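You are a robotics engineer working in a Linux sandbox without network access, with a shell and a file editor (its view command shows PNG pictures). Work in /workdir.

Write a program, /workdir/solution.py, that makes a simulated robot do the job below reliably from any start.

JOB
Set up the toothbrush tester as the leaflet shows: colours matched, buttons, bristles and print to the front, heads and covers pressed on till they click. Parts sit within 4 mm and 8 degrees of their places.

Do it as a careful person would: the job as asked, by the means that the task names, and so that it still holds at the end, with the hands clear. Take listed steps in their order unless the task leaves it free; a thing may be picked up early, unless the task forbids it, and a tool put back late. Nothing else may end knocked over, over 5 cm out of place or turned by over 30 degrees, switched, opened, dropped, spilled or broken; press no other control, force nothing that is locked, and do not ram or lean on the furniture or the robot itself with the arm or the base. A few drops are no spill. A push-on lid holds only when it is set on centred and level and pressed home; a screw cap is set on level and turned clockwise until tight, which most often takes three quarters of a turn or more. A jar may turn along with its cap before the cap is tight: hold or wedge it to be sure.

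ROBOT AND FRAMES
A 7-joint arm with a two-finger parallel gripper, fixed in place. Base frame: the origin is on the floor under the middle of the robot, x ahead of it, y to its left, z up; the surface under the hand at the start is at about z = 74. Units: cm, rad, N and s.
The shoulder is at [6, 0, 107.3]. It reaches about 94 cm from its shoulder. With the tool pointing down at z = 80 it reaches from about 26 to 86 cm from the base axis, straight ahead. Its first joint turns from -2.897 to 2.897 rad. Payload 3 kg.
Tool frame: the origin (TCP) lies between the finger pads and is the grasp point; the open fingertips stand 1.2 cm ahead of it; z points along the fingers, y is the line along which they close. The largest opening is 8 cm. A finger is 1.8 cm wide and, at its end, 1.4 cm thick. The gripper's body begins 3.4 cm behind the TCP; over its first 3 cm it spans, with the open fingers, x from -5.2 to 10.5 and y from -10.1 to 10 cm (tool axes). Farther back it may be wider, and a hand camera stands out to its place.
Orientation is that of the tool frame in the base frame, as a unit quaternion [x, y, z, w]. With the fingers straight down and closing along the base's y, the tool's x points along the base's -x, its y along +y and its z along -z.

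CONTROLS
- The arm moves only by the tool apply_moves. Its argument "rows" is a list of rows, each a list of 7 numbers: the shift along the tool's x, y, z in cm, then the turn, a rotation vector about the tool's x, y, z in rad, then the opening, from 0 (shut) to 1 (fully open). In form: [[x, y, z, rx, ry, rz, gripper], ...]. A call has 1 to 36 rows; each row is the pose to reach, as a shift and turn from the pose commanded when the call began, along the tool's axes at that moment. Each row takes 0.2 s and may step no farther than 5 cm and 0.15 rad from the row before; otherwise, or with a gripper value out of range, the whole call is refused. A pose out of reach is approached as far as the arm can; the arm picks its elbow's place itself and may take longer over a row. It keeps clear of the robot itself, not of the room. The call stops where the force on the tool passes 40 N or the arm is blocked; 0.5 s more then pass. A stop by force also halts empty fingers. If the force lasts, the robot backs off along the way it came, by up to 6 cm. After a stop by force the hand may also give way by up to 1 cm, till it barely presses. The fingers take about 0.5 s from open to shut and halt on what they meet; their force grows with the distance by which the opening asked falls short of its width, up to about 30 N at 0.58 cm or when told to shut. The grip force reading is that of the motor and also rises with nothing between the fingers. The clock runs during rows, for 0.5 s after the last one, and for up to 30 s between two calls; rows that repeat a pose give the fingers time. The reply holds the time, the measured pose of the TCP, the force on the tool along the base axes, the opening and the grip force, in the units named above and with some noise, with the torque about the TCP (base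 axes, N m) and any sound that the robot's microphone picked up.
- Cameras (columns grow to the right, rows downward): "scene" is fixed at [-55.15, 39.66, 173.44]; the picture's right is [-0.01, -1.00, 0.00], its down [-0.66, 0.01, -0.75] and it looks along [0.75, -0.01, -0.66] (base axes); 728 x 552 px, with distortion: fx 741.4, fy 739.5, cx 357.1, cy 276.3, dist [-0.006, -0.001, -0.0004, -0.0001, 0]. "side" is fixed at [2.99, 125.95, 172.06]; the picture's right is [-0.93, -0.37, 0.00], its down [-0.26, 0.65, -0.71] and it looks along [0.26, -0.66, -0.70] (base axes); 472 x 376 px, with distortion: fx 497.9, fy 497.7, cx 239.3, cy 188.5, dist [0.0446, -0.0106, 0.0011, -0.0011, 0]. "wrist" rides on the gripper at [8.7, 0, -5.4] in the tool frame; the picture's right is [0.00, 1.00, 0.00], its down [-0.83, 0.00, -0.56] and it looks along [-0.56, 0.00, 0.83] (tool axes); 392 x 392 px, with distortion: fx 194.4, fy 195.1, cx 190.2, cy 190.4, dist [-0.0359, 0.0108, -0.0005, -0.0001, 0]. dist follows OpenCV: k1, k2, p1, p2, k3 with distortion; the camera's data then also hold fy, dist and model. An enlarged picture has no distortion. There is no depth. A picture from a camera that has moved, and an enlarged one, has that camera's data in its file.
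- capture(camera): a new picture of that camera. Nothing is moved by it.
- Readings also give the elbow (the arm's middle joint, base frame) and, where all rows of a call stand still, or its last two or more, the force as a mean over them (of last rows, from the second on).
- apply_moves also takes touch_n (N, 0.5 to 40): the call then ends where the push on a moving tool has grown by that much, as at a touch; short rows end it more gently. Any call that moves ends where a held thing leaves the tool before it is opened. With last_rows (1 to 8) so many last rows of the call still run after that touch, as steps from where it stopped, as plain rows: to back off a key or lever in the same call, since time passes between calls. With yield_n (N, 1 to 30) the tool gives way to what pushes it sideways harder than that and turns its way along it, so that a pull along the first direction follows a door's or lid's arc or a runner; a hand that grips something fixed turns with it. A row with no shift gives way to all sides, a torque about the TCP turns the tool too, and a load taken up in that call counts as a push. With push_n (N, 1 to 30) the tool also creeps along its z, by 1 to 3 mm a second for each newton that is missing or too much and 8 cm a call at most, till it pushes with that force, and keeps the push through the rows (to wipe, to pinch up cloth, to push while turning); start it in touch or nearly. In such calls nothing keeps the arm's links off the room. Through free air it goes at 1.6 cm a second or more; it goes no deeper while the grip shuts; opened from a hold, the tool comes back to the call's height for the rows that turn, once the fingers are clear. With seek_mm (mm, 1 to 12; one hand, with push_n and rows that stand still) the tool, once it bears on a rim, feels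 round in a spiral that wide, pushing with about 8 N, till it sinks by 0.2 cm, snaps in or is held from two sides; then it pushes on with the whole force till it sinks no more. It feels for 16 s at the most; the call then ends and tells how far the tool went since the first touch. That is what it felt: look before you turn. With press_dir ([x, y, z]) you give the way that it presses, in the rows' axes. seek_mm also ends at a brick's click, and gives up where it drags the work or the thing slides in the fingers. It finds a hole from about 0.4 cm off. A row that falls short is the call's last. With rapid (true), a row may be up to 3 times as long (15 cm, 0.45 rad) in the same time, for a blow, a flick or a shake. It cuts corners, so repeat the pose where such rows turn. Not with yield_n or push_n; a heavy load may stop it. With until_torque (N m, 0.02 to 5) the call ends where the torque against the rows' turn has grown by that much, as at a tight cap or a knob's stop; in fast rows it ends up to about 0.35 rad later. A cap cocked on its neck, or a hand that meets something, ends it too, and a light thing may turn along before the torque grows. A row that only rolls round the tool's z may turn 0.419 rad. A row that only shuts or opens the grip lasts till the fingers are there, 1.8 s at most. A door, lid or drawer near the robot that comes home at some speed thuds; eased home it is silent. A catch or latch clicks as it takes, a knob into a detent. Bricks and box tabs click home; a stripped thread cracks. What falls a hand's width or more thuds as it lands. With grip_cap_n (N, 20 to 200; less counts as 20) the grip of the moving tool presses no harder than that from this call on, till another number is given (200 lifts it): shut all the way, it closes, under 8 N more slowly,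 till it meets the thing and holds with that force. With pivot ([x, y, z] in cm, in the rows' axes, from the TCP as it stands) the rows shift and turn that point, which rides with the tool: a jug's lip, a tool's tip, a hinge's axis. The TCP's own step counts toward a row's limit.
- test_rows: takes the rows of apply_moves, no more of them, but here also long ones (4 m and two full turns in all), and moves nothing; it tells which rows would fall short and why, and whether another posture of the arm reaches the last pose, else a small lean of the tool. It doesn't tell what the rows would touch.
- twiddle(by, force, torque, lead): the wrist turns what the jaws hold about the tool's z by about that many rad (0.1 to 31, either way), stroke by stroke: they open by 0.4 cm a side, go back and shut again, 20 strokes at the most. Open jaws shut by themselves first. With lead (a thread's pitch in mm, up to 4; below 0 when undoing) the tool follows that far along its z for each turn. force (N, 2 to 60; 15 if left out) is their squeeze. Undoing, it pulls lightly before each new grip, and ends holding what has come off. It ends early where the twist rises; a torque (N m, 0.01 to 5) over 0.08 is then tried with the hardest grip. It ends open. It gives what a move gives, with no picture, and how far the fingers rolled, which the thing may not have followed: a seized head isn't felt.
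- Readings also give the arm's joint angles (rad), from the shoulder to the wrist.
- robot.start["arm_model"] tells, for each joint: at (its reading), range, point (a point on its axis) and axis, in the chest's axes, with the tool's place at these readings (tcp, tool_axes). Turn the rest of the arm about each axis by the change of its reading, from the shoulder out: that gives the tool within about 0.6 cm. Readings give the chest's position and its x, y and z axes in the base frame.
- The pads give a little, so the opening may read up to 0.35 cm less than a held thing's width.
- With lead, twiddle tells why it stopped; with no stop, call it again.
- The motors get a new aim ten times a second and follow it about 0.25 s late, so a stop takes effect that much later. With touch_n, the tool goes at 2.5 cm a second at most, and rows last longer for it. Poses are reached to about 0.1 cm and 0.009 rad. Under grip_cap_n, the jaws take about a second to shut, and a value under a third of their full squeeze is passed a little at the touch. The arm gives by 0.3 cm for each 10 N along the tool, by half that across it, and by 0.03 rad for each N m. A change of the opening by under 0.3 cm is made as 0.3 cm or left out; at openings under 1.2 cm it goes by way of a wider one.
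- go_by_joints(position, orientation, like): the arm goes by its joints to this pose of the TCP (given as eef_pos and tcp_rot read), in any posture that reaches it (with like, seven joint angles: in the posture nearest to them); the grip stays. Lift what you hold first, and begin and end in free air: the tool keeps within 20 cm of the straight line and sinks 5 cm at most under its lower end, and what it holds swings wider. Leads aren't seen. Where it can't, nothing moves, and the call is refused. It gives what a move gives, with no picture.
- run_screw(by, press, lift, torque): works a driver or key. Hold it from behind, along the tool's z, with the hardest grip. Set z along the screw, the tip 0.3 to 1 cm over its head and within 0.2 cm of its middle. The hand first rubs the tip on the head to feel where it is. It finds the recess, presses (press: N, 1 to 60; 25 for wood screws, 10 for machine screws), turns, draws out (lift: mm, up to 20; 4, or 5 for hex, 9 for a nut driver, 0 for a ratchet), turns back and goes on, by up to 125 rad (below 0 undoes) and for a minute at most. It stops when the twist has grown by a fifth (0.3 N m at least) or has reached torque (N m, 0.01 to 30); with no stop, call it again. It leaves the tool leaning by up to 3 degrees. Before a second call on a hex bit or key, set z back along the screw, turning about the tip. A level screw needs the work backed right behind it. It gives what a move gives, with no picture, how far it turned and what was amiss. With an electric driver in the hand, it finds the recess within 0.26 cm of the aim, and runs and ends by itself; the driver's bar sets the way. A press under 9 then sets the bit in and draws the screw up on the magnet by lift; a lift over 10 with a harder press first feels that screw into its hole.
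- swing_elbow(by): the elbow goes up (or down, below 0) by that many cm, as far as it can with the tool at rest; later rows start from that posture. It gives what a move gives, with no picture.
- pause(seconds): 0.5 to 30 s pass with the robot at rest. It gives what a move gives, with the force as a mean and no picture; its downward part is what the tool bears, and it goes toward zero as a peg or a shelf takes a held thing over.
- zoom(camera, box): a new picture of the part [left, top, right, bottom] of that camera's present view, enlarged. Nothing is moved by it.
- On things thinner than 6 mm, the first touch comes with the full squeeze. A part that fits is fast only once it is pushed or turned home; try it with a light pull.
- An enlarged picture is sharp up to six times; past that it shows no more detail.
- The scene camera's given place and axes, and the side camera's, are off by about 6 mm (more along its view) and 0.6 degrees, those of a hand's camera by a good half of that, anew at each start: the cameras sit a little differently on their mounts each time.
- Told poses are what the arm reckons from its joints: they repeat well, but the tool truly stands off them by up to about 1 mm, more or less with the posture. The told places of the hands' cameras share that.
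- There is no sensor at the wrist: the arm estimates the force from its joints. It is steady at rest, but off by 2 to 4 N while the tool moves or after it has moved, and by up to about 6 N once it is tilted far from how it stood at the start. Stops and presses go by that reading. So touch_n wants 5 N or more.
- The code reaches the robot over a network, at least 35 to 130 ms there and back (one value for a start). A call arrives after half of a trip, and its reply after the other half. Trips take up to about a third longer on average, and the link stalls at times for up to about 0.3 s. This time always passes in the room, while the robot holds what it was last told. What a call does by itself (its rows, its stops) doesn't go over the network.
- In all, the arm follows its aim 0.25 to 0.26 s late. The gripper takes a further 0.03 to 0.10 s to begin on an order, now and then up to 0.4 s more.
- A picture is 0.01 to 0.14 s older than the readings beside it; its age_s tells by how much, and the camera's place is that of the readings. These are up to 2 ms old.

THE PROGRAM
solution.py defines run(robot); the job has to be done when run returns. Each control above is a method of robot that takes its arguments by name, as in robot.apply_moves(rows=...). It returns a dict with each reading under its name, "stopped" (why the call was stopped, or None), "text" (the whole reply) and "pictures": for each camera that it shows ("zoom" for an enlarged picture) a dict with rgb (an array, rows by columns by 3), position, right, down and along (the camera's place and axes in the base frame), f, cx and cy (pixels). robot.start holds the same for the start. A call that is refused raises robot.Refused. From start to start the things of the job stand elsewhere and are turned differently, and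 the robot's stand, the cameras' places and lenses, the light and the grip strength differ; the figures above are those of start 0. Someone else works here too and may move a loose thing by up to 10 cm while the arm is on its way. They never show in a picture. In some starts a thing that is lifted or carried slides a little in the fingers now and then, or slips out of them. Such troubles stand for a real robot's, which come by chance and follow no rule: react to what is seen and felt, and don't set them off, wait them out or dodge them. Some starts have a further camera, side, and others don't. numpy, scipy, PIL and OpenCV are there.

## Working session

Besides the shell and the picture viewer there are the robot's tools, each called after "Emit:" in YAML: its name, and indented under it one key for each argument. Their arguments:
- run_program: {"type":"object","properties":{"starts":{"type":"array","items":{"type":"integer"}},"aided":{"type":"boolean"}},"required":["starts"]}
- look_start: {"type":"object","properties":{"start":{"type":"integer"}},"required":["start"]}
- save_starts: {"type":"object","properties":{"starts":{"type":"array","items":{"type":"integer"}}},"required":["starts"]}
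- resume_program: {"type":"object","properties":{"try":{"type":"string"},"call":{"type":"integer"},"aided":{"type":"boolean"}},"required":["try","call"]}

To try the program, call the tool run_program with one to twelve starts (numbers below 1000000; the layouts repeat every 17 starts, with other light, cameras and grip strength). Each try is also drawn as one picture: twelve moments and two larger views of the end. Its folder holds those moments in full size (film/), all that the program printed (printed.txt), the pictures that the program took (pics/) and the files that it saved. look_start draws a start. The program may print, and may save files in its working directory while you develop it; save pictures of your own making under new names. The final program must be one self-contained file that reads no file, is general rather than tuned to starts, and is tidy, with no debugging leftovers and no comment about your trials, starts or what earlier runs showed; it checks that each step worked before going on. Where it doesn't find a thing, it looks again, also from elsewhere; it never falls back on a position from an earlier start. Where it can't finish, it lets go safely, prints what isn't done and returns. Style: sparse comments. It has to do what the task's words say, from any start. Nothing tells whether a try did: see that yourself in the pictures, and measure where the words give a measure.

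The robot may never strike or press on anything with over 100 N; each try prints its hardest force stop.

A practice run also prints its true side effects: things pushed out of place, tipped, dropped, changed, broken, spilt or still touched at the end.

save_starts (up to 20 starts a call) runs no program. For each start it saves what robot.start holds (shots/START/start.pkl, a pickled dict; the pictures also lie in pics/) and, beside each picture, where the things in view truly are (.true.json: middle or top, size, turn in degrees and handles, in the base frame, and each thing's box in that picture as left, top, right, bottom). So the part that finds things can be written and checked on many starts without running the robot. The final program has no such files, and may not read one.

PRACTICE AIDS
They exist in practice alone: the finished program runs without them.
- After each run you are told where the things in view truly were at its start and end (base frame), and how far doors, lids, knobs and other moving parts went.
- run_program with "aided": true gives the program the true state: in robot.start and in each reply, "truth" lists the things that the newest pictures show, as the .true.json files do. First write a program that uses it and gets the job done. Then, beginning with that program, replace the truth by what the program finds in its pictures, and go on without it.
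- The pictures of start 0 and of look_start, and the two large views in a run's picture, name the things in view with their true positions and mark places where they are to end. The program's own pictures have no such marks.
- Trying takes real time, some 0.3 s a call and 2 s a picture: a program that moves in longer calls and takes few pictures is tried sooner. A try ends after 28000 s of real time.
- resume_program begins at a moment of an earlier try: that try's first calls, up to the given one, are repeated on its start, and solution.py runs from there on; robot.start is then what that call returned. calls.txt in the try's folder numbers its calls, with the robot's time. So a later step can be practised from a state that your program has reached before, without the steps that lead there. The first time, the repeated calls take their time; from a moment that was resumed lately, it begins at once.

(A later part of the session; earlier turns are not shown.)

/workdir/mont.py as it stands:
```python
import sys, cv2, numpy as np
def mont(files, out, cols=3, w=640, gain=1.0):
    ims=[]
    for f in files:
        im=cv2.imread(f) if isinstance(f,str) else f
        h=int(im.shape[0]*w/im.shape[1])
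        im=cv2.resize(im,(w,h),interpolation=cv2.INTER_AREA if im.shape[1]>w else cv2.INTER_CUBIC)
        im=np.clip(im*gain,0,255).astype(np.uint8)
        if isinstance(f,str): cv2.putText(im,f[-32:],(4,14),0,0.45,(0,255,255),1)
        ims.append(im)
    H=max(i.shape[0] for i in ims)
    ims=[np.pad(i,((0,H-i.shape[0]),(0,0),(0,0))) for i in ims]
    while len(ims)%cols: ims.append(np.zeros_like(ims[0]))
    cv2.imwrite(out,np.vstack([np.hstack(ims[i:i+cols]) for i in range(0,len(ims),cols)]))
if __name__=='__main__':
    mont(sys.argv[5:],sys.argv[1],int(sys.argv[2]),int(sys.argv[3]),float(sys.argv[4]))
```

```bash
cd /workdir; cat src/7_*.py; cat dev.py; cat lg.sh; cat mk.sh
```

```text
# ---------------------------------------------------------------- planning

HOVER = 6.0
NOTHING = np.zeros((1, 3))      # stands for no surface at all
SYMMETRY = {"cradle": 2, "cover": 4}


@dataclass(eq=False)
class Grasp:
    T: np.ndarray       # the tool's pose in the thing's frame
    width: float
    cost: float = 0.0
    play: float = 1.8   # how much wider the fingers stand as they come down
    skew: float = 0.0   # how far the hand must lean across the thing to reach it

    def tool(self, T):
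        return T @ self.T @ pose(R=turn(self.skew * X))


def grasps(points, yaws, tilts, width, cost=0.0):
    return [Grasp(pose(point, down(yaw, tilt)), width, cost + 0.05 * k)
            for k, point in enumerate(points) for yaw in yaws for tilt in tilts]


FRONT, BACK = -np.pi / 2, np.pi / 2
TILTS = (0, -0.25, 0.25, -0.5, 0.5)
ASIDE = (0, -0.5, 0.5, -1, 1, -1.57, 1.57, -2.3, 2.3, 3.14)
GRASPS = {
    "cradle": [grasp for yaw, width in ((FRONT, 4.0), (BACK, 4.0), (0, 4.8), (np.pi, 4.8)) for grasp in
               grasps([(0, 0, 2.2), (0, 0, 2.55)], [yaw], TILTS + (-0.8, 0.8), width, 0.01 * width)
               + grasps([turn(yaw * Z) @ (-1.4, 0, 2.3)], [yaw], (0.55, 0.65, 0.8), width)],
    "handle": [grasp for a in ASIDE for grasp in grasps([(0, 0, 12)], [FRONT + a], TILTS, 2.35, 0.3 * abs(a))],
    "head": [grasp for a in ASIDE for grasp in grasps([(0, 0, 4.9)], [FRONT + a], TILTS, 0.9, 0.3 * abs(a))],
    "cover": grasps([(0, 0, 1.6), (0, 0, 1.9)], (FRONT, BACK, 0, np.pi), TILTS, 1.9),
    "card": [grasp for side in (-1, 1) for way, cost in ((1, 0), (-1, 2.5)) for grasp in
             grasps([(9.0 * side, 0, 13.0)], [0 if side * way > 0 else np.pi],
                    -way * np.array([0, 0.3, 0.6, 0.97, 1.08, 1.2]), 0.3, cost)],
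}
# Where a lying part is taken: heights along its axis, and how far above that axis.
LYING = {"cradle": ((2.45, 1.7, 1.1), (0, 0.7, 1.4)), "handle": ((11.3, 9.5), (0.1, 0.45, 0.8)),
         "head": ((4.9,), (0.4, 0.7, 0.95)), "cover": ((1.5, 1.0), (0.45, 0.8)), "card": ((), ())}


def grasps_for(part):
    """The ways to take a part as it rests."""
    R = part.T[:3, :3]
    if R[2, 2] > 0.8:
        return GRASPS[part.kind]
    heights, lifts = LYING[part.kind]
    size = np.ptp(part.shape.vertices, axis=0)
    if part.kind in ROUND:
        across = [(unit(np.cross(R[:, 2], Z)), 2.45 if part.kind == "handle" else 0.9, heights)]
    else:
        across = [(R[:, k], size[k], heights if k < 2 else (size[k] / 2,)) for k in range(3) if abs(R[2, k]) < 0.35]
    found = []
    for axis, width, heights in across:
        for y in (axis, -axis):
            z = -unit(Z - y * y[2])
            axes = np.c_[np.cross(y, z), y, z]
            found += [Grasp(inverse(part.T) @ pose(apply(part.T, height * Z) - lift * z, axes @ turn(tilt * Y)),
                            width, 0.05 * k + 0.3 * lift)
                      for k, height in enumerate(heights) for lift in lifts for tilt in np.arange(-0.45, 0.8, 0.15)]
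    return found


def hand_boxes(opening):
    """Lowest and highest (x, |y|, z) of boxes round the hand, in the tool frame. The first three are a finger."""
    h = opening / 2
    return np.array([[(-0.95, h, -1.1), (0.95, h + 1.45, 1.22)],
                     [(-1.1, h + 0.4, -2.0), (1.1, h + 2.2, -0.6)],
                     [(-1.3, h + 0.4, -3.4), (1.3, h + 2.9, -2.0)],
                     [(-3.3, -3.3, -11), (3.3, 10.3, -3.4)],
                     [(-5.3, -2.3, -9), (10.6, 2.3, -3.4)],
                     [(-5.5, -5.5, -30), (5.5, 5.5, -11)]])


def box_gap(points, low, high):
    if not len(points):
        return np.inf
    out = np.maximum(low - points, points - high)
    return (norm(np.maximum(out, 0)) + np.minimum(out.max(1), 0)).min()


class Planner:
    """Finds grasps and paths that the arm reaches and that keep clear of the things on the table."""

    def __init__(self, arm, table):
        self.arm, self.table = arm, table

    def surfaces(self, *but):
        return np.vstack([NOTHING] + [apply(thing.T, thing.shape.skin) for thing in self.table.known(*but)])

    def clearance(self, T, opening, surfaces, load=None):
        """The least gap from the hand, or from a load (thing, its pose in the tool frame), to these surfaces
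        and the table. The fingers count as 0.3 cm thinner."""
        local = apply(inverse(T), surfaces[norm(surfaces - T[:3, 3]) < 34])
        folded = np.c_[local[:, 0], abs(local[:, 1]), local[:, 2]]
        gaps = []
        for i, (low, high) in enumerate(hand_boxes(opening)):
            lowest = apply(T, box(*zip(low * (1, 0, 1) - high * Y, high)))[:, 2].min()
            gaps.append(min(box_gap(folded, low, high), lowest - TABLE) + 0.3 * (i < 3))
        if load:
            thing, grip = load
            corners = thing.shape.vertices
            gaps += [box_gap(apply(inverse(grip), local), corners.min(0), corners.max(0)),
                     thing.points(T @ grip)[:, 2].min() - TABLE]
        return min(gaps)

    def elbow_room(self, T, surfaces, drift=0.0):
        """The least gap from the wrist and forearm to these surfaces. It counts as small where the elbow
        or the wrist is stretched, and as negative beyond the arm's reach."""
        joints = self.arm.solve(T)
        if joints is None:
            return -1.0
        centres, radii = self.arm.limbs(joints)
        gaps = np.minimum(centres[:, 2] - TABLE, cdist(centres, surfaces).min(1)) - radii - drift
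        return min(*gaps, 8 * joints[3] - 2.9, 1.6 + 8 * abs(joints[5]), 20 - 10 * abs(joints[4]))

    def reachable(self, T, surfaces, drift=0.0):
        return self.elbow_room(T, surfaces, drift) > 1.5

    def risk(self, part, T, grasp, surfaces):
        """What it costs that the arm comes near other things as it comes down on the part, were that at T."""
        tool, opening = grasp.tool(T), grasp.width + grasp.play
        own = apply(inverse(grasp.T), part.shape.skin)
        if min(box_gap(np.c_[own[:, 0], abs(own[:, 1]), own[:, 2]], *b) for b in hand_boxes(opening)[3:]) < 0.3:
            return np.inf
        hand = min(self.clearance(shifted(tool, rise * Z), opening, surfaces) for rise in (0, 1.5, 3.5, HOVER))
        arm = hand > 0.42 and min(self.elbow_room(shifted(tool, rise * Z), surfaces) for rise in (0, HOVER))
        return 0.3 * max(0.7 - hand, 0) + 0.3 * max(4.5 - arm, 0) if arm > 1.5 else np.inf

    def takes(self, part, *ignored):
        """The grasps with which the hand gets at the part where it is."""
        surfaces, found = self.surfaces(part, *ignored), []
        for grasp in grasps_for(part):
            options = [grasp, replace(grasp, play=0.9, cost=grasp.cost + 0.7)]
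            if part.kind == "card":
                options += [replace(grasp, skew=skew, cost=grasp.cost + 5) for skew in (-0.06, 0.06, -0.13, 0.13)]
            for option in options:
                risk = self.risk(part, part.T, option, surfaces)
                if risk < np.inf:
                    found.append(replace(option, cost=option.cost + risk))
                    break
        return [grasp for grasp in found if not grasp.skew] or found

    def link(self, part, options, targets, check=None):
        """The best of the grasps that serves at one of the targets, given as (pose, cost), with that pose."""
        surfaces = self.surfaces(part)

        def lean(T, grasp):
            return np.arccos(np.clip(-T[2, :3] @ grasp.T[:3, 2], -1, 1))

        def cost(grasp, target):
            tool = target @ grasp.T
            askew = abs(wrap(split_twist(tool)[1] - self.arm.bearing(tool) - np.pi))
            shunned = sum(norm(rotvec(inverse(grasp.T) @ T)) < 0.2 for T in part.shunned)
            return grasp.cost + lean(part.T, grasp) ** 2 + lean(target, grasp) ** 2 + 0.04 * askew + 0.3 * shunned

        choices = [(cost(grasp, target) + extra, grasp, target)
                   for grasp in options for target, extra in targets if lean(target, grasp) < 1.45]
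        least, best = np.inf, None
        for total, grasp, target in sorted(choices, key=lambda choice: choice[0]):
            if total >= least:
                break
            total += self.risk(part, target, Grasp(grasp.T, grasp.width), surfaces)
            if total < least and (check is None or check(grasp, target)):
                least, best = total, (grasp, target)
        return best

    def room(self, part, T, surfaces):
        """The gap round the part, were it at T."""
        corners = part.shape.vertices
        return box_gap(apply(inverse(T), surfaces), corners.min(0), corners.max(0))

    def stopovers(self, part):
        """Poses on free spots of the table, with their costs, from which the part is easier to take."""
        surfaces, plinth = self.surfaces(part), self.table.plinth.T
        spots = apply(plinth, box(np.arange(-39, 40, 3), np.arange(-21, 16, 3), (0,)))
        around = lathe((0, 4))[::4]
        spots = spots[self.table.bare((spots[:, None] + around).reshape(-1, 3)).reshape(len(spots), -1).all(1)]
        room = np.minimum(cdist(spots[:, :2], surfaces[:, :2]).min(1), 13)
        chosen = []
        for k in np.argsort(0.25 * abs(norm(spots[:, :2]) - 52) - room):
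            if room[k] > 4 and len(chosen) < 6 and all(norm(spots[k] - spot) > 8 for spot in chosen):
                chosen.append(spots[k])
        rests = [(np.eye(3), 0.0)]
        if part.kind in SYMMETRY:
            angles = ((0.4, 1), (1.57, 2), (1.95, 3)) if part.T[2, 2] < -0.5 else ((0.4, 1),)
            rests += [(turn(tip * axis), cost) for tip, cost in angles for axis in (X, -X, Y, -Y)]
        if part.T[2, 2] < 0.8 and part.kind != "card":
            rests.append((part.T[:3, :3], 5))
        found = []
        for k, spot in enumerate(chosen):
            for R, cost in rests:
                for yaw in np.arange(12) * np.pi / 6:
                    T = part.resting(turn(yaw * Z) @ R)
                    T = shifted(T, (spot - part.middle(T)) * (1, 1, 0))
                    if self.room(part, T, surfaces) > 2 and self.table.bears(part, T):
                        found.append((T, cost + 0.1 * k))
        return found

    def obstacles(self, part):
        """A grasp that only loose parts are in the way of, and those parts."""
        loose = [other for other in self.table.known(part) if other.kind in ROUND and not other.done]
        choices = [(grasp, [other for other in loose if self.hinders(other, other.T, part, grasp)])
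                   for grasp in self.takes(part, *loose)]
        return min(choices, key=lambda choice: len(choice[1]) + choice[0].cost, default=(None, []))

    def hinders(self, other, T, part, grasp):
        return self.risk(part, part.T, grasp, apply(T, other.shape.skin)) > self.risk(part, part.T, grasp, NOTHING) + 0.4

    def way_out(self, part):
        """Where to set the shut fingertips on a part that is hemmed in, and the shift that draws it clear."""
        surfaces, skin = self.surfaces(part), apply(part.T, part.shape.skin)
        top = skin[skin[:, 2] > skin[:, 2].max() - 0.1].mean(0)
        others = surfaces[surfaces[:, 2] > skin[:, 2].min() + 0.2]
        ways = [way for way in lathe((0, 4.5))[::2] if self.table.bears(part, shifted(part.T, way))]
        merits = [sum(self.room(part, shifted(part.T, t * way), others) for t in (0.2, 0.5, 1))
                  - 2 * max(norm((top + way)[:2]) - 80, 0) for way in ways]
        hands = [down(self.arm.bearing(part.T) + np.pi + aside, tilt) for tilt in TILTS + (0.8,)
                 for aside in sorted(np.arange(-11, 13) * np.pi / 12, key=abs)]
        for k in np.argsort(merits)[:-4:-1]:
            for R in hands:
                tips = box((-0.9, 0.9), (0,), (1.2,)) @ R.T
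                tool = pose(top - tips[tips[:, 2] < tips[:, 2].min() + 0.01].mean(0), R)
                stations = [shifted(tool, d) for d in (0 * Z, ways[k], ways[k] / 2, HOVER * Z)]
                if all(self.clearance(T, 0, surfaces) > 0.3 and self.reachable(T, surfaces) for T in stations):
                    return tool, ways[k]
        return None

    def path(self, goal, opening, load=None):
        """Two stations, over the start and over the goal, drawn in where the arm's reach is short."""
        arm, start = self.arm, self.arm.aim
        surfaces = self.surfaces(*(load or ())[:1])
        if not self.reachable(goal, surfaces):
            return None
        ends = start, goal
        needs = [min(1.5, self.clearance(T, opening, surfaces, load) - 0.15) for T in ends]
        near = norm(goal[:2, 3] - start[:2, 3]) < 3 and norm(rotvec(inverse(start) @ goal)) < 0.3

        def clear(poses, need):
            return all(self.clearance(T, opening, surfaces, load) >= need for T in poses)

        @cache
        def station(end, height, pull):
            T = ends[end]
            over = shifted(T, (height - T[2, 3]) * Z - pull * turn(arm.bearing(T) * Z) @ X)
            leg = arm.line(T, over, 1.5)
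            fine = np.allclose(over, T) or all(self.reachable(T, surfaces) for T in leg[::-5]) and clear(leg, needs[end])
            return over if fine else None

        heights = np.r_[start[2, 3], goal[2, 3], np.arange(TABLE + 8, TABLE + 60, 2.5)]
        options = [(z, *pulls) for z in heights for pulls in box((0, 6, 14, 24), (0, 6, 14, 24), (0,))[:, :2]]
        for height, *pulls in sorted(options, key=lambda o: abs(o[0] - start[2, 3]) + abs(o[0] - goal[2, 3])
                                     - 0.1 * o[0] + 1.5 * (o[1] + o[2])):
            first, second = (station(end, height, pull) for end, pull in enumerate(pulls))
            if first is None or second is None:
                continue
            across = arm.line(first, second, 2.0)
            if near and clear(across, min(needs)):
                return first, second
            if load and min(load[0].points(T @ load[1])[:, 2].min() for T in across) < TABLE + 4.5:
                continue
            if clear(across, 2.0) and all(self.reachable(T, surfaces, drift=4) for T in across[::-3]):
                return first, second
        return None

# ---- development harness
import sys, pickle, traceback, time as _time
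_run=run
def _tt(tr):
    KIND={'brush cradle':('cradle','white'),'back card':('card','sky'),'tester plinth':('plinth','blue'),'leaflet':('leaflet','white')}
    out=[]
    for t in tr:
        n=t['name']; w=n.split(); kind,ink=KIND.get(n) or ((n,'grey') if 'holder' in n else (w[-1],w[0])); out.append((kind,ink,t))
    return out
def run(robot):
    global fit
    sys.stdout=open('out.txt','w',buffering=1); np.set_printoptions(precision=2,suppress=True,linewidth=200)
    S=dict(truth=[],n=0,t=0,views=[],fits=[],last={},q=[])
    class R:
        start=robot.start; Refused=robot.Refused
        def __getattr__(self,name):
            f=getattr(robot,name)
            def g(**k):
                r=f(**k); S['n']+=1; S['t']=r.get('time_s',S['t']); S['text']=r.get('text','') if name=='apply_moves' else S.get('text','')
                if 'joint angles' in r and name!='zoom': S['q'].append((S['n'],r['joint angles'],r['eef_pos'],r['tcp_rot']))
                if r.get('truth'):
                    S['truth']=_tt(r['truth'])
                    for kind,ink,t in S['truth']:
                        if kind=='cradle': continue
                        o=S['last'].get(t['name']); S['last'][t['name']]=t
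                        if o and 'job' in S and not (S['job'].held and (S['job'].held.kind,S['job'].held.ink)==(kind,ink)) and norm(np.array(o['centre'])-t['centre'])>0.8: print(f"   !! {t['name']} {o['centre']} {o['yaw']} -> {t['centre']} {t['yaw']} tilt {t['tilt']}")
                if name=='apply_moves' and (r['stopped'] or r.get('heard')): print(f"   [{S['n']}] {({a:b for a,b in k.items() if a!='rows'})} z {r['eef_pos'][2]} F {r['force']} op {r['opening']} {str(r['stopped'])[8:].split(';')[0].replace('the force on the tool changed by as much as was asked','TOUCH')} {r.get('heard','')}")
                return r
            return g
    z0=Eye.zoom
    def zoom(self,*a,**k):
        v=z0(self,*a,**k); v.id=len(S['views']); v.truth=S['truth']; v.call=S['n']
        S['views'].append(dict(rgb=v.rgb.astype(np.uint8),f=v.f,cx=v.centre[0],cy=v.centre[1],tool=v.tool,at=self.arm.at.copy(),camera=v.camera,opening=self.arm.opening,truth=S['truth'],call=S['n'])); return v
    Eye.zoom=zoom
    f0=fit
    def fit(views,thing,T,slack,reach,others=(),frame=None):
        r=f0(views,thing,T,slack,reach,others,frame)
        S['fits'].append(dict(views=[v.id for v in views],kind=thing.kind,ink=thing.ink,T0=T,T=r.T,share=r.share,slack=slack,reach=reach,frame=frame,others=[(o.kind,o.ink,o.T) for o in others if o is not thing and o.kind!='fingers']))
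        return r
    def err(thing,T=None):
        T=thing.T if T is None else T
        if T is None: return 'None'
        c=[t for k,i,t in S['truth'] if (k,i)==(thing.kind,thing.ink)]
        m=apply(T,(thing.shape.vertices.min(0)+thing.shape.vertices.max(0))/2)
        if not c: return f'{m}'
        t=min(c,key=lambda t:norm(t['centre']-m)); per={'cradle':np.pi,'cover':np.pi/2}.get(thing.kind,2*np.pi)
        return f"err {m-t['centre']} yaw {np.degrees(wrap(yaw_of(T)-np.radians(t['yaw']),per)):.1f} tilt {np.degrees(angle(T[:3,2],Z)):.1f}/{t['tilt']}"
    def bad(thing):
        c=[t for k,i,t in S['truth'] if (k,i)==(thing.kind,thing.ink)]
        return c and min(norm((t['centre']-thing.middle())[:2]) for t in c)>0.6
    def trace(cls,name,after=None,before=None):
        f=getattr(cls,name)
        def g(self,*a,**k):
            if before: print(before(self,*a))
            n=len(S['fits']); r=f(self,*a,**k)
            if after: print(after(self,r,*a),'share %.2f v%s'%(max([x['share'] for x in S['fits'][n:]]),S['fits'][-1]['views'][-1]) if len(S['fits'])>n else '')
            return r
        setattr(cls,name,g)
    trace(Table,'take_stock',lambda s,r,*a:'  stock '+'; '.join(f'{t.name} {err(t)}' for t in [*s.holders.values(),*s.parts] if not t.done and (t.T is None or bad(t))))
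    trace(Job,'sight',lambda s,r,t,*a:f'  sight {t.name} {r} {err(t)}')
    trace(Job,'sight_held',lambda s,r:f"  held {r} op {s.arm.opening} slip {(s.grip@S['grip0'])[:3,3]} {np.degrees(rotvec(s.grip@S['grip0']))} {err(s.held)}")
    def took(s,r,p,*a):
        S['grip0']=g=inverse(s.grip); return f'  grasp {g[:3,3]} yaw {np.degrees(split_twist(g)[1]):.0f} lean {angle(g[:3,2],-Z):.2f} opening {s.arm.opening}'
    trace(Job,'take',took,lambda s,p,*a:f"TAKE {p.name} call {S['n']} t {S['t']}")
    for nm in ('mount','mount_card','set_down','regrip','press_top','drag','free'): trace(Job,nm,None,lambda s,p,*a,nm=nm:f"{nm.upper()} {p.name} call {S['n']} t {S['t']}")
    trace(Job,'push',lambda s,r,*a:f'  push {r} F {s.arm.force} short {s.short_of(s.held) if s.held else 0:.2f}')
    trace(Job,'examine',lambda s,r,p:f'  examined {err(p)} up {p.T[2,:3]}')
    trace(Job,'confirm',lambda s,r,p,*a:f'  {"CONFIRMED" if p.done else "UNSEATED"} {p.name} {err(p)}')
    trace(Eye,'calibrate',lambda s,r,*a:f'  calibrate {r:.2f} {s.mount[:3,3]-CAMERA[:3,3]} {np.degrees(rotvec(inverse(CAMERA)@s.mount))} {err(a[1])}')
    trace(Job,'survey',None,lambda s:f"SURVEY call {S['n']}")
    th0=Arm.through
    def through(self,st,*a,**k):
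        r=th0(self,st,*a,**k)
        if not r:
            o=inverse(self.at)@st[-1]; print('  !! fell short',S['n'],o[:3,3],rotvec(o),'q',self.joints,'model',self.solve(st[-1]),S['text'][-200:])
        return r
    Arm.through=through
    tk0=Job.lift
    def lift(self,p,g):
        a=self.arm; m=a.solve(a.at); Sf=self.planner.surfaces(p); c,rad=a.limbs(a.joints); gap=(cdist(c,Sf).min(1)-rad).min()
        dev=-1 if m is None else norm(c-a.limbs(m)[0])[:4].max()
        if gap<3.5 or not 0<=dev<1.2: print(f'  limbs gap {gap:.1f} dev {dev:.1f} q {a.joints}')
        tk0(self,p,g); S['grip0']=inverse(self.grip)
    Job.lift=lift
    at0=Job.attempt
    def attempt(self,step,*a):
        def w(*a):
            try: step(*a)
            except (ValueError,cv2.error,robot.Refused): traceback.print_exc(file=sys.stdout); raise
        return at0(self,w,*a)
    Job.attempt=attempt
    i0=Job.__init__
    def init(self,r): S['job']=self; i0(self,r)
    Job.__init__=init
    try: (globals().get('experiment') or _run)(R())
    except Exception: traceback.print_exc(file=sys.stdout)
    if 'job' not in S: sys.stdout.close(); sys.stdout=sys.__stdout__; print(open('out.txt').read()); return
    j=S['job']; print('END calls',S['n'],'t',S['t'],'done',sum(p.done for p in j.table.parts))
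    pickle.dump(S['q'],open('q.pkl','wb'))
    pickle.dump((S['views'],S['fits'],j.eye.mount),open('log.pkl','wb'))
    sys.stdout.close(); sys.stdout=sys.__stdout__
# short log of a run
for d in runs/$1*; do echo "== $d"; grep -v "^  sight.*True\|^  held True\|^  short\|^  grasp\|^  stock  \|TOUCH\|snap$\|^  push True\|^MOUNT \|^TAKE\|^  CONFIRMED\|^  calibrate\|^  limbs gap [1-9][0-9]\|^  limbs gap [4-9]\|examined err.*tilt 0\.[0-9].0 \|^REGRIP\|^MOUNT_CARD\|^SET_DOWN card\|is set up" $d/out.txt | cut -c1-${2:-170} | head -${3:-25}; done
cd /workdir; cat src/*.py dev.py $1 > solution.py; python -m pyflakes solution.py 2>/dev/null | grep -v "redefinition\|imported but"; python -c "import ast;ast.parse(open('/workdir/solution.py').read())"
```

```bash
cd /workdir; head -c 29000 src/8_*.py
```

```text
# ---------------------------------------------------------------- the job

ENTRY = {"cradle": 0.7, "handle": 1.0, "head": 1.8, "cover": 1.8, "card": 1.8}     # how deep a part goes on
CLICKING = ("head", "cover")
PLAY = {    # how far a thing that takes a part may be from where it was last seen
    "plinth": (0.3, 0.3, 0.05, 0, 0, 0.01), "cradle": (0.1, 0.1, 0.02, 0, 0, 0.02),
    "handle": (0.2, 0.2, 0.02, 0.015, 0.015, 0.03), "head": (0.3, 0.3, 0.02, 0.01, 0.01, 0.08),
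}
TRIES = 10


class Job:
    def __init__(self, robot):
        self.arm = Arm(robot)
        self.eye = Eye(self.arm)
        self.table = Table()
        self.planner = Planner(self.arm, self.table)
        self.plinth = self.table.plinth
        self.first_bearing = self.arm.bearing(self.arm.at)
        self.held = self.grip = None        # the part in the hand, and its pose in the tool frame
        self.attempts = 0                   # to mount it with this grip

    # ------------------------------------------------------------ moving

    def go(self, goal):
        """Takes the tool to a pose by a clear path; tells whether there was one."""
        arm = self.arm
        stations = self.planner.path(goal, max(arm.opening, arm.width), self.held and (self.held, self.grip))
        if stations is None:
            return False
        arrived = arm.through(stations) and arm.raise_elbow() and (np.allclose(stations[-1], goal) or arm.through([goal]))
        self.check_grip()
        if not arrived:
            raise Trouble("the arm was stopped on its way")
        return True

    def reach(self, goal, what):
        if not self.go(goal):
            raise Trouble(f"there is no way to {what}")

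    def withdraw(self):
        """Rises clear of everything and takes a plain posture, from wherever the arm has got to."""
        arm = self.arm
        bearing = arm.bearing(arm.at)
        height = TABLE + (50 if self.held else 40)
        plain = pose((55 * np.cos(bearing), 55 * np.sin(bearing), height), down(bearing + np.pi))
        arm.through([shifted(arm.at, 3 * Z)])
        self.check_grip()
        if not self.go(plain):
            arm.through([shifted(arm.at, max(0, height - arm.at[2, 3]) * Z)])
            arm.by_joints(plain, arm.solve(plain))
            self.check_grip()
        if not self.held:
            arm.width = 8

    def check_grip(self):
        part = self.held
        if part:
            part.T = self.arm.at @ self.grip
            if self.arm.opening < 0.1:
                self.held, part.T, part.fallen, part.refuted = None, None, True, ()
                raise Trouble(f"the {part.name} slipped out")

    def held_grasp(self):
        return Grasp(inverse(self.grip), self.arm.opening)

    def let_go(self):
        arm = self.arm
        arm.follow([shifted(arm.aim, (arm.at[2, 3] - arm.aim[2, 3]) * Z)])
        arm.jaws(arm.opening + 1.7, 4)
        self.held = None
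        arm.shift(HOVER * Z, 0.8)

    def view_from(self, target, yaw, elevation, distance):
        station = self.eye.station(target, yaw, elevation, distance)
        surfaces = self.planner.surfaces(self.held)
        return self.planner.clearance(station, 8, surfaces, self.held and (self.held, self.grip)) > 2 and self.go(station)

    def views_of(self, thing, margin, count):
        """Close pictures of a thing from several sides."""
        middle, distance, views = thing.middle(), 16 + 0.6 * thing.size, []
        for aside, elevation in ((0.7, 1.05), (-0.7, 1.05), (0, 1.45), (1.7, 1.15), (-1.7, 1.15), (0, 0.8), (3.1, 1.3)):
            yaw = np.arctan2(middle[1], middle[0]) + np.pi + aside
            if len(views) < count and any(self.view_from(middle, yaw, elevation, distance + d) for d in (0, 8, 18, 30)):
                views.append(self.eye.shoot(thing.points(), margin))
        if len(views) < 2:
            raise Trouble(f"the camera does not get at the {thing.name}")
        return views

    # ------------------------------------------------------------ looking round

    def find_plinth(self):
        for swing in (0, 0.7, -0.7, 1.4, -1.4, 2.1, -2.1):
            bearing = np.clip(self.first_bearing + swing, -2.2, 2.2)
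            middle = np.array([55 * np.cos(bearing), 55 * np.sin(bearing), TABLE])
            if self.view_from(middle, bearing + np.pi, 1.35, 46):
                if self.table.seek([self.eye.wide()], self.plinth, middle, 45):
                    return
        raise Trouble("the plinth was not found")

    def overview(self, wider=False):
        """Wide pictures of the table round the plinth."""
        T, front = self.plinth.T, yaw_of(self.plinth.T) + FRONT
        spots = [((-36, 0, 0), 1.33, 44), ((-14, 0, 0), 1.33, 42), ((0, 29, 13), 0.75, 52), ((10, 0, 0), 1.33, 42),
                 ((30, 0, 0), 1.33, 44)]
        if wider:
            spots = [((u, v, 0), 1.2, 45) for u, v in ((48, -5), (25, 18), (0, 12), (-25, 18), (-50, 5), (0, -12))]
        views = []
        for target, elevation, distance in spots:
            if any(self.view_from(apply(T, target), front, elevation, distance + more) for more in (0, 7)):
                views.append(self.eye.wide(self.held.pieces() if self.held else ()))
        if not views:
            raise Trouble("the camera does not get over the table")
        return views

    def calibrate(self, wide):
        top, front = apply(self.plinth.T, 3 * Z), yaw_of(self.plinth.T) + FRONT
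        views = []
        for aside, elevation, distance in ((0, 1.5, 27), (-1.5, 1.35, 30), (1.4, 1.35, 30), (0.8, 1.0, 29),
                                           (-0.7, 1.1, 36), (0, 0.85, 28)):
            if self.view_from(top, front + aside, elevation, distance):
                views.append(self.eye.shoot(self.plinth.points(), 1.0))
        if len(views) < 4 or self.eye.calibrate(views + wide, self.plinth) > 0.6:
            raise Trouble("the camera could not be calibrated")
        if not any(self.table.read_labels(view) for view in views[::-1]):
            raise Trouble("the labels could not be read")

    def prepare(self):
        self.arm.through([shifted(self.arm.at, max(0, TABLE + 40 - self.arm.at[2, 3]) * Z)])
        self.find_plinth()
        views = self.overview()
        self.table.seek(views, self.table.leaflet, self.plinth.T[:3, 3], 60)
        self.calibrate(views)
        self.take_stock(views)

    def take_stock(self, views):
        if self.table.take_stock(views, self.held):
            for part in self.table.take_stock(views + self.overview(wider=True), self.held):
                part.fallen, part.refuted = not part.fallen, ()

    def survey(self):
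        """Looks anew where everything is."""
        self.withdraw()
        views, before = self.overview(), self.plinth.T
        self.table.follow(views, self.plinth, before[:3, 3], 14)
        for part in self.table.parts:
            if part.done:
                part.T = self.plinth.T @ inverse(before) @ part.T
        self.take_stock(views)

    # ------------------------------------------------------------ looking closely

    def sight(self, thing, slack, reach, starts=None):
        """Measures a thing's pose anew in an enlarged picture; tells whether it was where it should be."""
        view = self.eye.shoot(thing.points(), reach)
        found = best_fit([view], thing, starts or [thing.T], slack, reach, self.table.known())
        if found.share > 0.5:
            thing.T = found.T
        return found.share > 0.5

    def sight_held(self):
        """Measures how the part sits between the fingers; tells whether that is sure."""
        self.check_grip()
        part, tool = self.held, self.arm.at
        card = part.kind == "card"
        for far in (False, True, False):
            view = self.eye.shoot(part.points(), 4 if far else 0.8, held=True)
            found = fit_held(view, part, tool, self.grip, self.arm.opening, self.table.known(), far)
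            if found.share > 0.55:
                part.T, self.grip = found.T, inverse(tool) @ found.T
            if found.share > 0.7 and not far or card:
                break
        return found.share > (0.9 if card else 0.55)

    def examine(self, part):
        """Measures the whole pose of a part from several sides."""
        views = self.views_of(part, 3, 3 if part.fallen or part.kind != "card" else 2)
        found = fit(views, part, part.T, (1, 1, 0.2, 0.02, 0.02, 0.1), 1.0, self.table.known())
        if part.kind == "card" and found.share > 0.7:
            part.T = found.T
        elif not self.table.settle(views, part):
            part.refuted += (part.middle(),)
            raise Trouble(f"the {part.name} is not where it seemed to be")
        if part.kind == "card":
            self.table.tell_front(views, part)

    # ------------------------------------------------------------ taking parts

    def goal(self, part):
        yaw = yaw_of(part.base.T if part.kind == "cover" else self.plinth.T)
        return standing(*apply(part.base.T, part.seat), yaw)

    def goals(self, part):
        count = SYMMETRY.get(part.kind, 1)
        return [(self.goal(part) @ standing(0, 0, 0, 2 * np.pi * k / count), 0.0) for k in range(count)]

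    def second_grasp(self, card, grasp, T):
        """A grasp of the same corner that serves for mounting the card, and to which the hand can turn at T."""
        surfaces = self.planner.surfaces(card)
        options = [other for other in GRASPS["card"]
                   if other.T[:3, 1] @ grasp.T[:3, 1] > 0 and other.T[0, 3] * grasp.T[0, 3] > 0]
        options = [other for other in options if self.planner.link(card, [other], self.goals(card))]
        return self.planner.link(card, options, [(T, 0)])

    def route(self, part, options, direct=True):
        """Chooses a grasp and where to bring the part with it: to its place, or else to a stopover."""
        check = (lambda grasp, T: self.second_grasp(part, grasp, T)) if part.kind == "card" else None
        return (direct and self.planner.link(part, options, self.goals(part))
                or self.planner.link(part, options, self.planner.stopovers(part), check))

    def approach(self, part, direct):
        """Brings the open hand over the part and gives the grasp."""
        examined = part.fallen or part.kind == "card"
        if examined:
            self.examine(part)
        for _ in range(5):
            choice = self.route(part, self.planner.takes(part), direct)
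            if choice:
                grasp, believed = choice[0], part.T
                self.arm.width = min(grasp.width + grasp.play, 8)
                if not self.go(shifted(grasp.tool(part.T), HOVER * Z)):
                    part.shunned += (grasp.T,)
                    continue
                starts = None if examined else likenesses(part, part.T)
                if self.sight(part, (0.3, 0.3, 0, 0, 0, 0.03) if examined else FLAT, 0.6, starts):
                    change = inverse(believed) @ part.T
                    if norm(change[:3, 3]) < 0.6 and norm(rotvec(change)) < 0.2:
                        return grasp
                    continue
                part.shunned += (grasp.T,)
            elif examined and direct:
                self.free(part)
            self.examine(part)
            examined = True
        raise Trouble(f"the hand does not get at the {part.name}")

    def free(self, part):
        """Makes room round a part that the hand does not get at."""
        choice = self.planner.way_out(part)
        if choice:
            return self.drag(part, *choice)
        grasp, others = self.planner.obstacles(part)
        if not others:
            raise Trouble(f"the {part.name} is hemmed in")
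        for other in others:
            self.take(other, direct=False)
            self.put_aside(lambda _, T: not self.planner.hinders(other, T, part, grasp))

    def drag(self, part, tool, way):
        """Draws a part into the open with the shut fingertips on its top."""
        arm = self.arm
        arm.jaws(0)
        self.reach(shifted(tool, HOVER * Z), f"the {part.name}")
        arm.trim(shifted(tool, Z))
        arm.shift(-1.5 * Z, 0.15, touch_n=6)
        arm.shift(way, 0.3, push_n=6, press_dir=arm.downward())
        arm.shift(HOVER * Z, 0.5)
        part.T, part.fallen = shifted(part.T, 0.7 * way), True

    def take(self, part, direct=True):
        arm = self.arm
        if part.T is None:
            raise Trouble(f"the {part.name} was not found")
        grasp = self.approach(part, direct)
        tool = grasp.tool(part.T)
        arm.trim(shifted(tool, (HOVER - 0.5) * Z))
        there = arm.trim(tool, 0.5, touch_n=9)
        if there:
            arm.jaws(0, 5)
        if not there or arm.opening < 0.1 or abs(arm.opening - grasp.width) > 0.55:
            part.shunned += (grasp.T,)
            arm.jaws(grasp.width + grasp.play)
            arm.shift(HOVER * Z)
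            raise Trouble(f"the fingers did not get round the {part.name}")
        part.refuted, self.attempts = (), 0
        self.lift(part, grasp)

    def lift(self, part, grasp):
        """Takes up the part that the fingers have shut on; they have centred it between them."""
        off = inverse(grasp.tool(part.T)) @ self.arm.at
        self.held, self.grip = part, inverse(grasp.T @ pose(off[:3, 3] * (1, 0, 1), turn(rotvec(off) * Y)))
        if grasp.skew:
            self.draw_in(part, grasp)
        self.arm.shift(HOVER * Z, 0.8)

    def draw_in(self, card, grasp):
        """Slides the card with its holder into reach and sets it upright, as it binds in the slot if it leans."""
        holder = self.table.holders["card"]
        way = -np.sign(card.T[:3, 1] @ card.T[:3, 3]) * card.T[:3, 1]
        for distance in 21 * abs(grasp.skew) + np.array([1.7, 1.5]):
            self.arm.trim(shifted(card.T @ inverse(self.grip), distance * way), 0.15)
        if holder.T is not None:
            holder.T = shifted(holder.T, distance * way)

    def deliver(self, part):
        """Mounts the held part, or takes it anew where the grip does not serve for that."""
        sure = self.sight_held() or self.attempts == 1
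        choice = self.route(part, [self.held_grasp()], sure and self.attempts < 3)
        self.attempts += 1
        if choice is None:
            raise Trouble(f"there is no way to bring the {part.name} to its place")
        grasp, target = choice
        if norm(target[:3, 3] - self.goal(part)[:3, 3]) > 0.01:
            self.set_down(part, target)
            if part.kind == "card":
                self.regrip(part, target)
            else:
                self.let_go()
        elif part.kind == "card":
            self.mount_card(part)
        else:
            self.mount(part, inverse(self.goal(part)) @ target)

    def set_down(self, part, T):
        """Lowers the held part onto the table."""
        arm = self.arm
        self.reach(shifted(T, HOVER * Z) @ inverse(self.grip), f"set the {part.name} down")
        self.sight_held()
        arm.trim(shifted(T, 2 * Z) @ inverse(self.grip), 0.5, touch_n=9)
        arm.trim(shifted(T, -1.0 * Z) @ inverse(self.grip), 0.15, touch_n=7)
        self.check_grip()
        part.fallen = True

    def regrip(self, card, T):
        """Turns the loosened fingers on the standing card to a grasp that serves for mounting."""
        arm = self.arm
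        grasp, _ = self.second_grasp(card, self.held_grasp(), T)
        arm.jaws(0.9, 6)
        arm.trim(T @ grasp.T, 0.5)
        arm.jaws(0, 5)
        card.T, self.attempts = T, 1
        self.lift(card, grasp)

    def put_aside(self, check=None):
        """Stands the held part on a free spot."""
        part = self.held
        choice = self.planner.link(part, [self.held_grasp()], self.planner.stopovers(part), check)
        if choice is None:
            raise Trouble(f"there is no room to set the {part.name} down")
        self.set_down(part, choice[1])
        self.let_go()

    # ------------------------------------------------------------ mounting parts

    def aim(self, part):
        self.sight_held()
        base = part.base
        if not self.sight(base, PLAY[base.kind], 0.5):
            if base is not self.plinth:
                self.confirm(base)
            raise Trouble(f"the {base.name} was not seen where it was")

    def short_of(self, part):
        return (self.arm.at @ self.grip)[2, 3] - self.goal(part)[2, 3]

    def feel(self):
        """Lets the tool feel round for the opening under the part."""
        self.arm.follow([self.arm.aim] * 3, push_n=10, seek_mm=4, press_dir=self.arm.downward())
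        self.check_grip()

    def push(self, limit, home):
        """Pushes down in small steps, up to a force; tells whether the part went home."""
        for _ in range(14):
            if home() or self.arm.force[2] > limit:
                break
            self.arm.shift(-0.2 * Z, 0.07)
        return home()

    def clicked(self):
        return any("snap" in sound or "click" in sound for sound in self.arm.sounds)

    def mount(self, part, twist):
        arm, entry, clicks = self.arm, ENTRY[part.kind], part.kind in CLICKING

        def tool(rise):
            return shifted(self.goal(part) @ twist, rise * Z) @ inverse(self.grip)

        def entered():
            return self.short_of(part) < (1.1 if clicks else 0.3)

        self.reach(tool(HOVER), f"bring the {part.name}")
        self.aim(part)
        for attempt in range(4):
            arm.trim(tool(entry + 1.2))
            self.aim(part)
            arm.trim(tool(entry + 0.35), 0.4)
            arm.sounds.clear()
            if arm.trim(tool(-0.4), 0.12, touch_n=11) or not entered():
                self.sight_held()
            if not entered() and (attempt or not clicks):
                self.feel()
            if entered():
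                break
            arm.shift((entry + 1.2 - self.short_of(part)) * Z, 0.3)
        else:
            self.attempts += 1
            raise Trouble(f"the {part.name} did not go on")
        if clicks:
            self.push(33, self.clicked)
            part.clicked = self.clicked()
        else:
            self.push(14, lambda: self.short_of(part) < 0.2)
        self.let_go()
        self.confirm(part)

    def press_top(self, part):
        """Presses a head or cover home with the shut fingertips."""
        arm = self.arm
        top = apply(part.T, part.shape.vertices[:, 2].max() * Z)
        arm.jaws(0)
        self.reach(pose(top + 4.2 * Z, down(yaw_of(self.plinth.T) + FRONT)), f"press on the {part.name}")
        arm.sounds.clear()
        arm.shift(-4.5 * Z, 0.15, touch_n=8)
        self.push(45, self.clicked)
        part.clicked, firm = self.clicked(), arm.force[2] > 40
        arm.shift(HOVER * Z, 0.8)
        arm.jaws(4)
        self.confirm(part, firm)

    def mount_card(self, card):
        """Dips the corner under the hand into the slot, draws it to the slot's end and swings the rest in."""
        arm, depth, lean, inset = self.arm, ENTRY["card"], 0.13, 1.2
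        side = np.sign(inverse(self.grip)[0, 3])

        def tool(lean, inset, dip):
            mouth = pose(((10 - inset) * side, 0, depth), turn(lean * side * Y))
            return self.goal(card) @ mouth @ pose((-10 * side, 0, -dip)) @ inverse(self.grip)

        def dipped():
            return apply(self.goal(card), depth * Z)[2] - apply(arm.at @ self.grip, 10 * side * X)[2]

        self.reach(tool(lean, inset, -HOVER), "bring the card")
        self.aim(card)
        for _ in range(3):
            arm.trim(tool(lean, inset, -1.5), 0.4, touch_n=9)
            self.aim(card)
            arm.trim(tool(lean, inset, 0.9), 0.1, touch_n=6)
            if dipped() < 0.6:
                self.feel()
            if dipped() > 0.6:
                break
        else:
            arm.shift(HOVER * Z, 0.4)
            self.attempts += 2
            raise Trouble("the card did not find the slot")
        across = self.goal(card)[:3, 1]
        beside = (arm.at[:3, 3] - tool(lean, inset, 0.9)[:3, 3]) @ across * across
        for T in [tool(lean, inset, 0.9)] + [tool(share * lean, -0.25, 0.9) for share in (1, 0.6, 0.3, 0)]:
            arm.trim(shifted(T, beside), 0.15)
        arm.trim(shifted(tool(0, -0.1, depth + 0.3), beside), 0.12, touch_n=7)
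        self.check_grip()
        self.let_go()
        self.confirm(card)

    def seated(self, part):
        goal = self.goal(part)
        middle = part.shape.vertices[:, 2].max() / 2 * Z
        return norm(apply(part.T, middle) - apply(goal, middle)) < 0.38 and norm(rotvec(inverse(goal) @ part.T)) < 0.13

    def confirm(self, part, pressed=False):
        """Checks in pictures that the part sits in its place."""
        part.T, part.done, part.fallen = self.goal(part), False, True
        if part.kind == "card" or not (self.sight(part, (0.3, 0.3, 0.1, 0.01, 0.01, 0.05), 0.4) and self.seated(part)):
            part.T = self.goal(part)
            found = fit(self.views_of(part, 1, 3), part, part.T, (0.5, 0.5, 0.5, 0.05, 0.05, 0.1), 0.8, self.table.known())
            if found.share < 0.5:
                part.clicked = False
                raise Trouble(f"the {part.name} is not in its place")
            part.T = found.T
        part.done = part.clicked or self.seated(part) and (pressed or part.kind not in CLICKING)
        part.fallen = not part.done

    def perched(self, part):
        """Whether a head or cover is on its base, so that it only wants pressing."""
        return (part.kind in CLICKING and part.T is not None and not self.held
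                and norm(part.T[:3, 3] - self.goal(part)[:3, 3]) < 1.2 and part.T[2, 2] > 0.97)

    # ------------------------------------------------------------ the whole

    def attempt(self, step, *arguments):
        """Runs a step; tells whether it got through."""
        try:
            step(*arguments)
        except (Trouble, self.arm.robot.Refused, ValueError, cv2.error) as trouble:
            print(trouble)
            return False
        return True

    def due(self):
        """The next part in the leaflet's order that can still be mounted."""
        return next((part for part in self.table.parts
                     if not part.done and part.tries < TRIES and (part.base is self.plinth or part.base.done)), None)

    def advance(self, part):
        part.tries += 1
        if self.held and self.held is not part:
            self.put_aside()
        if self.perched(part):
            return self.press_top(part)
        if not self.held:
            self.take(part)
        self.deliver(part)

    def work(self):
        if any(self.attempt(self.prepare) for _ in range(3)):
            while part := self.due():
                if not self.attempt(self.advance, part):
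                    self.attempt(self.survey)
        for _ in range(3):
            if self.held and not self.attempt(self.put_aside):
                self.attempt(self.survey)
        left = [part.name for part in self.table.parts if not part.done]
        if left:
            self.attempt(self.withdraw)
        print("not done: " + ", ".join(left) if left else "the tester is set up")


def run(robot):
    Job(robot).work()
```

```bash
cd /workdir; tail -c +29001 src/8_*.py; cat tp.py; cat ld.py; cat ed.py; cat tpa.sh
```

```text
# offline planner test with perfect perception
from ld import *
import ld,sys,time,io,contextlib
L=pickle.load(open('layouts.pkl','rb'))
class Fake(Job):
    def __init__(s,n,verbose=False):
        st=pickle.load(open(f'shots/{n}/start.pkl','rb'))
        class R:
            start=st; Refused=KeyboardInterrupt
        s.arm=a=Arm(R); s.eye=Eye.__new__(Eye); s.eye.arm=a; s.eye.shoot=lambda *x,**k:None; s.eye.wide=lambda *x:None
        s.table=t=Table(); s.planner=Planner(a,t); s.plinth=t.plinth; s.held=s.grip=None; s.attempts=0; s.log=[]; s.first_bearing=a.bearing(a.at)
        pool=list(L[n])
        for th in [t.plinth,t.leaflet,*t.holders.values(),*t.parts]:
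            x=[p for p in pool if p[:2]==(th.kind,th.ink)][0]; pool=[p for p in pool if p is not x]; th.T=x[2].copy()
        for k in range(3):
            c,h,e,o=t.parts[k:12:3]; c.base,c.seat=t.plinth,(POCKETS[k],-1.2,2.3); h.base,h.seat=c,(0,0,2.2); e.base,e.seat=h,(0,0,13.); o.base,o.seat=e,(0,-.3,5.1)
        t.parts[-1].base,t.parts[-1].seat=t.plinth,(0,4.6,1.2)
        first=[(x,x.T) for x in t.known()]
        def bare(p):
            q=apply(inverse(t.plinth.T),p); ok=(q[:,1]>-19)&(abs(q[:,0])<55)&(q[:,1]<30)
            for x in t.known():
                if x is not s.held and x.kind not in SYMMETRY: ok&=~x.hides(np.r_[x.middle()[:2],300],p*(1,1,0)+73.9*Z)
            return ok
        t.bare=bare
        def follow(poses,**o):
            for T in poses[::2]+poses[-1:]:
                if a.solve(T) is None: s.log.append('UNREACH'); break
            a.at=poses[-1].copy(); a.aim=a.at.copy(); a.opening=max(a.width,s.want); return True
        def byj(T,like): a.at=T.copy(); a.aim=T.copy(); s.log.append('JOINTS'); return True
        a.follow=follow; s.want=0; a.raise_elbow=lambda:True; a.by_joints=byj
    def approach(s,p,d):
        g=Job.approach(s,p,d); s.want=g.width; s.log.append(f'{p.ink[0]}{p.kind[:3]}'+(f'[{g.T[0,3]:.0f},{angle(g.T[:3,2],-Z):.2f}{"" if g.cost<2 else "!"}]' if p.kind=='card' else '')+('n' if g.play<1 else '')+('s' if g.skew else '')+(' t%.2f'%angle(g.T[:3,2],-Z) if angle(g.T[:3,2],-Z)>.3 and p.kind!='card' else '')+(' gap%.1f'%s.planner.elbow_room(g.tool(p.T),s.planner.surfaces(p)) if s.planner.elbow_room(g.tool(p.T),s.planner.surfaces(p))<4 else '')); return g
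    def let_go(s): s.want=0; Job.let_go(s)
    def sight(s,*a): return True
    def sight_held(s): s.check_grip(); return True
    def examine(s,p): s.views_of(p,3,3)
    def clicked(s): return True
    def survey(s): s.log.append('SURVEY'); s.withdraw(); n=len(s.overview()); s.log+=['FEWVIEWS']*(n<5)
    def prepare(s): s.arm.through([shifted(s.arm.at,max(0,TABLE+40-s.arm.at[2,3])*Z)]); n=len(s.overview()); s.log+=['FEWVIEWS']*(n<5)
    def set_down(s,p,T): s.log.append('DOWN%s'%apply(inverse(s.plinth.T),T[:3,3])[:2].round()); Job.set_down(s,p,T); p.T=T; s.last=T
    def put(s): pass
    def regrip(s,c,T): Job.regrip(s,c,T); g=inverse(s.grip); s.log.append(f'RE[{g[0,3]:.0f},{angle(g[:3,2],-Z):.2f}]')
    def drag(s,p,*a): s.log.append('DRAG'+p.name); s.want=0; Job.drag(s,p,*a)
    def confirm(s,p):
        p.T=s.goal(p); p.done=True
        if p.kind=='card': s.views_of(p,1,3)
if __name__=='__main__':
    for n in map(int,sys.argv[1:]) if sys.argv[1:] else range(17):
        t0=time.time(); j=Fake(n); o=io.StringIO()
        with contextlib.redirect_stdout(o): j.work()
        print(n,f'{time.time()-t0:.0f}s',*[x for x in j.log if len(x)!=4 or x.isupper()],'|',o.getvalue().strip().replace('\n','; ')[:200],flush=True)
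import glob, pickle, json
exec(''.join(open(f).read() for f in sorted(glob.glob('/workdir/src/[1-8]*.py'))))
from mont import mont
np.set_printoptions(precision=3,suppress=True,linewidth=200)
def mkview(p,tool,cam,opening=8):
    v=View(p,cam,[apply(tool,q) for q in finger_pieces(opening)+[box((-3, 2.0), (-10, 10), (-5, -3.4))]]); v.tool=tool; return v
def load(d):
    out,T,mount=pickle.load(open(d+'/log.pkl','rb'))
    return [(n,mkview(p,tool,cam)) for n,p,tool,cam in out],T,mount
def bgr(v,gain=1.4): return np.clip(v.rgb[:,:,::-1]*gain,0,255).astype(np.uint8).copy()
def truth(s):
    T={}
    for f in glob.glob(f'/workdir/shots/{s%17}/pics/*.true.json'):
        for t in json.load(open(f))['things']: T[(t['name'],tuple(t['centre']))]=t
    return list(T.values())

import os
KIND={'brush cradle':('cradle','white'),'back card':('card','sky'),'tester plinth':('plinth','blue'),'leaflet':('leaflet','white')}
def tthings(tr):
    out=[]
    for t in tr:
        n=t['name']; w=n.split()
        kind,ink=KIND.get(n) or ((n,'grey') if 'holder' in n else (w[-1],w[0]))
        T=standing(*t['centre'][:2],t['foot_top_z'][0],np.radians(t['yaw']))
        if kind=='head': T=T@pose((0,0.09,0))
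        if kind=='leaflet': T=T@pose((0,-9.65,0))
        if not any(o.kind==kind and o.ink==ink and norm(o.T[:3,3]-T[:3,3])<0.5 for o in out): out.append(Thing(kind,ink,T))
    return out
def runtruth(d):
    s=int(d.split('start')[-1]); tr=truth(s)
    if os.path.exists(d+'/truth.pkl'): tr=pickle.load(open(d+'/truth.pkl','rb'))+tr
    return tthings(tr)
RUNS=['runs/009_start8']+[f'runs/010_start{s}' for s in (1,3,6,9,11,12,13,14)]
def overlay(im,v,th,T=None,col=(0,255,255),k=1):
    T=th.T if T is None else T
    for p,n,ink in outline(v,th,T,step=3):
        for q in v.project(apply(T,p)): cv2.circle(im,(int((q[0]+.5)*k),int((q[1]+.5)*k)),0,col,-1)

def load2(d):
    V,F,mount=pickle.load(open(d+'/log.pkl','rb')); out=[]
    for i,p in enumerate(V):
        v=mkview(p,p['tool'],p['tool']@mount,p['opening']); v.truth=p['truth']; v.at=p['at']; v.id=i; v.call=p['call']; v.opening=p['opening']; out.append(v)
    return out,F,mount
def others_of(f): return [Thing(k,i,T) for k,i,T in f['others']]
def show(v,th,T,others=(),k=1,crop=False,gain=1.3,reach=2.5):
    im=bgr(v,gain); sc=in_front(v,th,T,others); p,n,found,clear=matches(v,th,T,reach,sc); px=v.project(apply(T,p)); o=np.zeros(2)
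    if crop:
        q=v.project(th.points(T)); c=(q.min(0)+q.max(0))/2; h=int(np.ptp(q,axis=0).max()/2+8); o=(c-h).astype(int)
        im=cv2.warpAffine(im,np.float32([[1,0,-o[0]],[0,1,-o[1]]]),(2*h,2*h)); k=392/(2*h)
    im=cv2.resize(im,None,fx=k,fy=k,interpolation=cv2.INTER_CUBIC); s=v.scale(th.middle(T))
    for q,f,nn,c in zip(px,found,n,clear):
        ok=c>.3 and abs((f-q)@nn)<1+.012*s
        cv2.circle(im,tuple(((q-o+.5)*k).astype(int)),1,(0,255,255) if ok else (0,0,255),-1)
    cv2.putText(im,f'v{v.id}',(3,12),0,.4,(0,255,0),1)
    return im
def lastfit(F,vid,kind=None):
    c=[f for f in F if f['views']==[vid] and kind in (None,f['kind'])]; return max(c,key=lambda f:f['share'])
def heldview(v):
    v.blind=v.draw([apply(v.tool,box((-3, 2.0), (-10, 10), (-5, -3.4)))],grow=2+int(v.f/150)); return v
def fingers(v): return Thing("fingers", "grey", v.at, shape=Shape([(p, None) for p in finger_pieces(v.opening)]))
def vtruth(V,kind,ink=None):
    for v in V:
        for k,i,t in v.truth:
            if k==kind and ink in (None,i): return tthings([t])[0]
def sub(f,a,b,cnt=1):
    f='/workdir/src/'+f if '/' not in f else f
    s=open(f).read(); assert a in s,(f,a); open(f,'w').write(s.replace(a,b,cnt))
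def between(f,a,b,new):
    f='/workdir/src/'+f if '/' not in f else f
    s=open(f).read(); i=s.index(a); j=s.index(b,i) if b else len(s); open(f,'w').write(s[:i]+new+s[j:])
cd /workdir; export OMP_NUM_THREADS=1 OPENBLAS_NUM_THREADS=1; (python tp.py 0 1 2 3 4 5 6 7 8 > /tmp/a.txt 2>&1 & python tp.py 9 10 11 12 13 14 15 16 > /tmp/b.txt 2>&1; wait); cat /tmp/a.txt /tmp/b.txt | cut -c1-260
```

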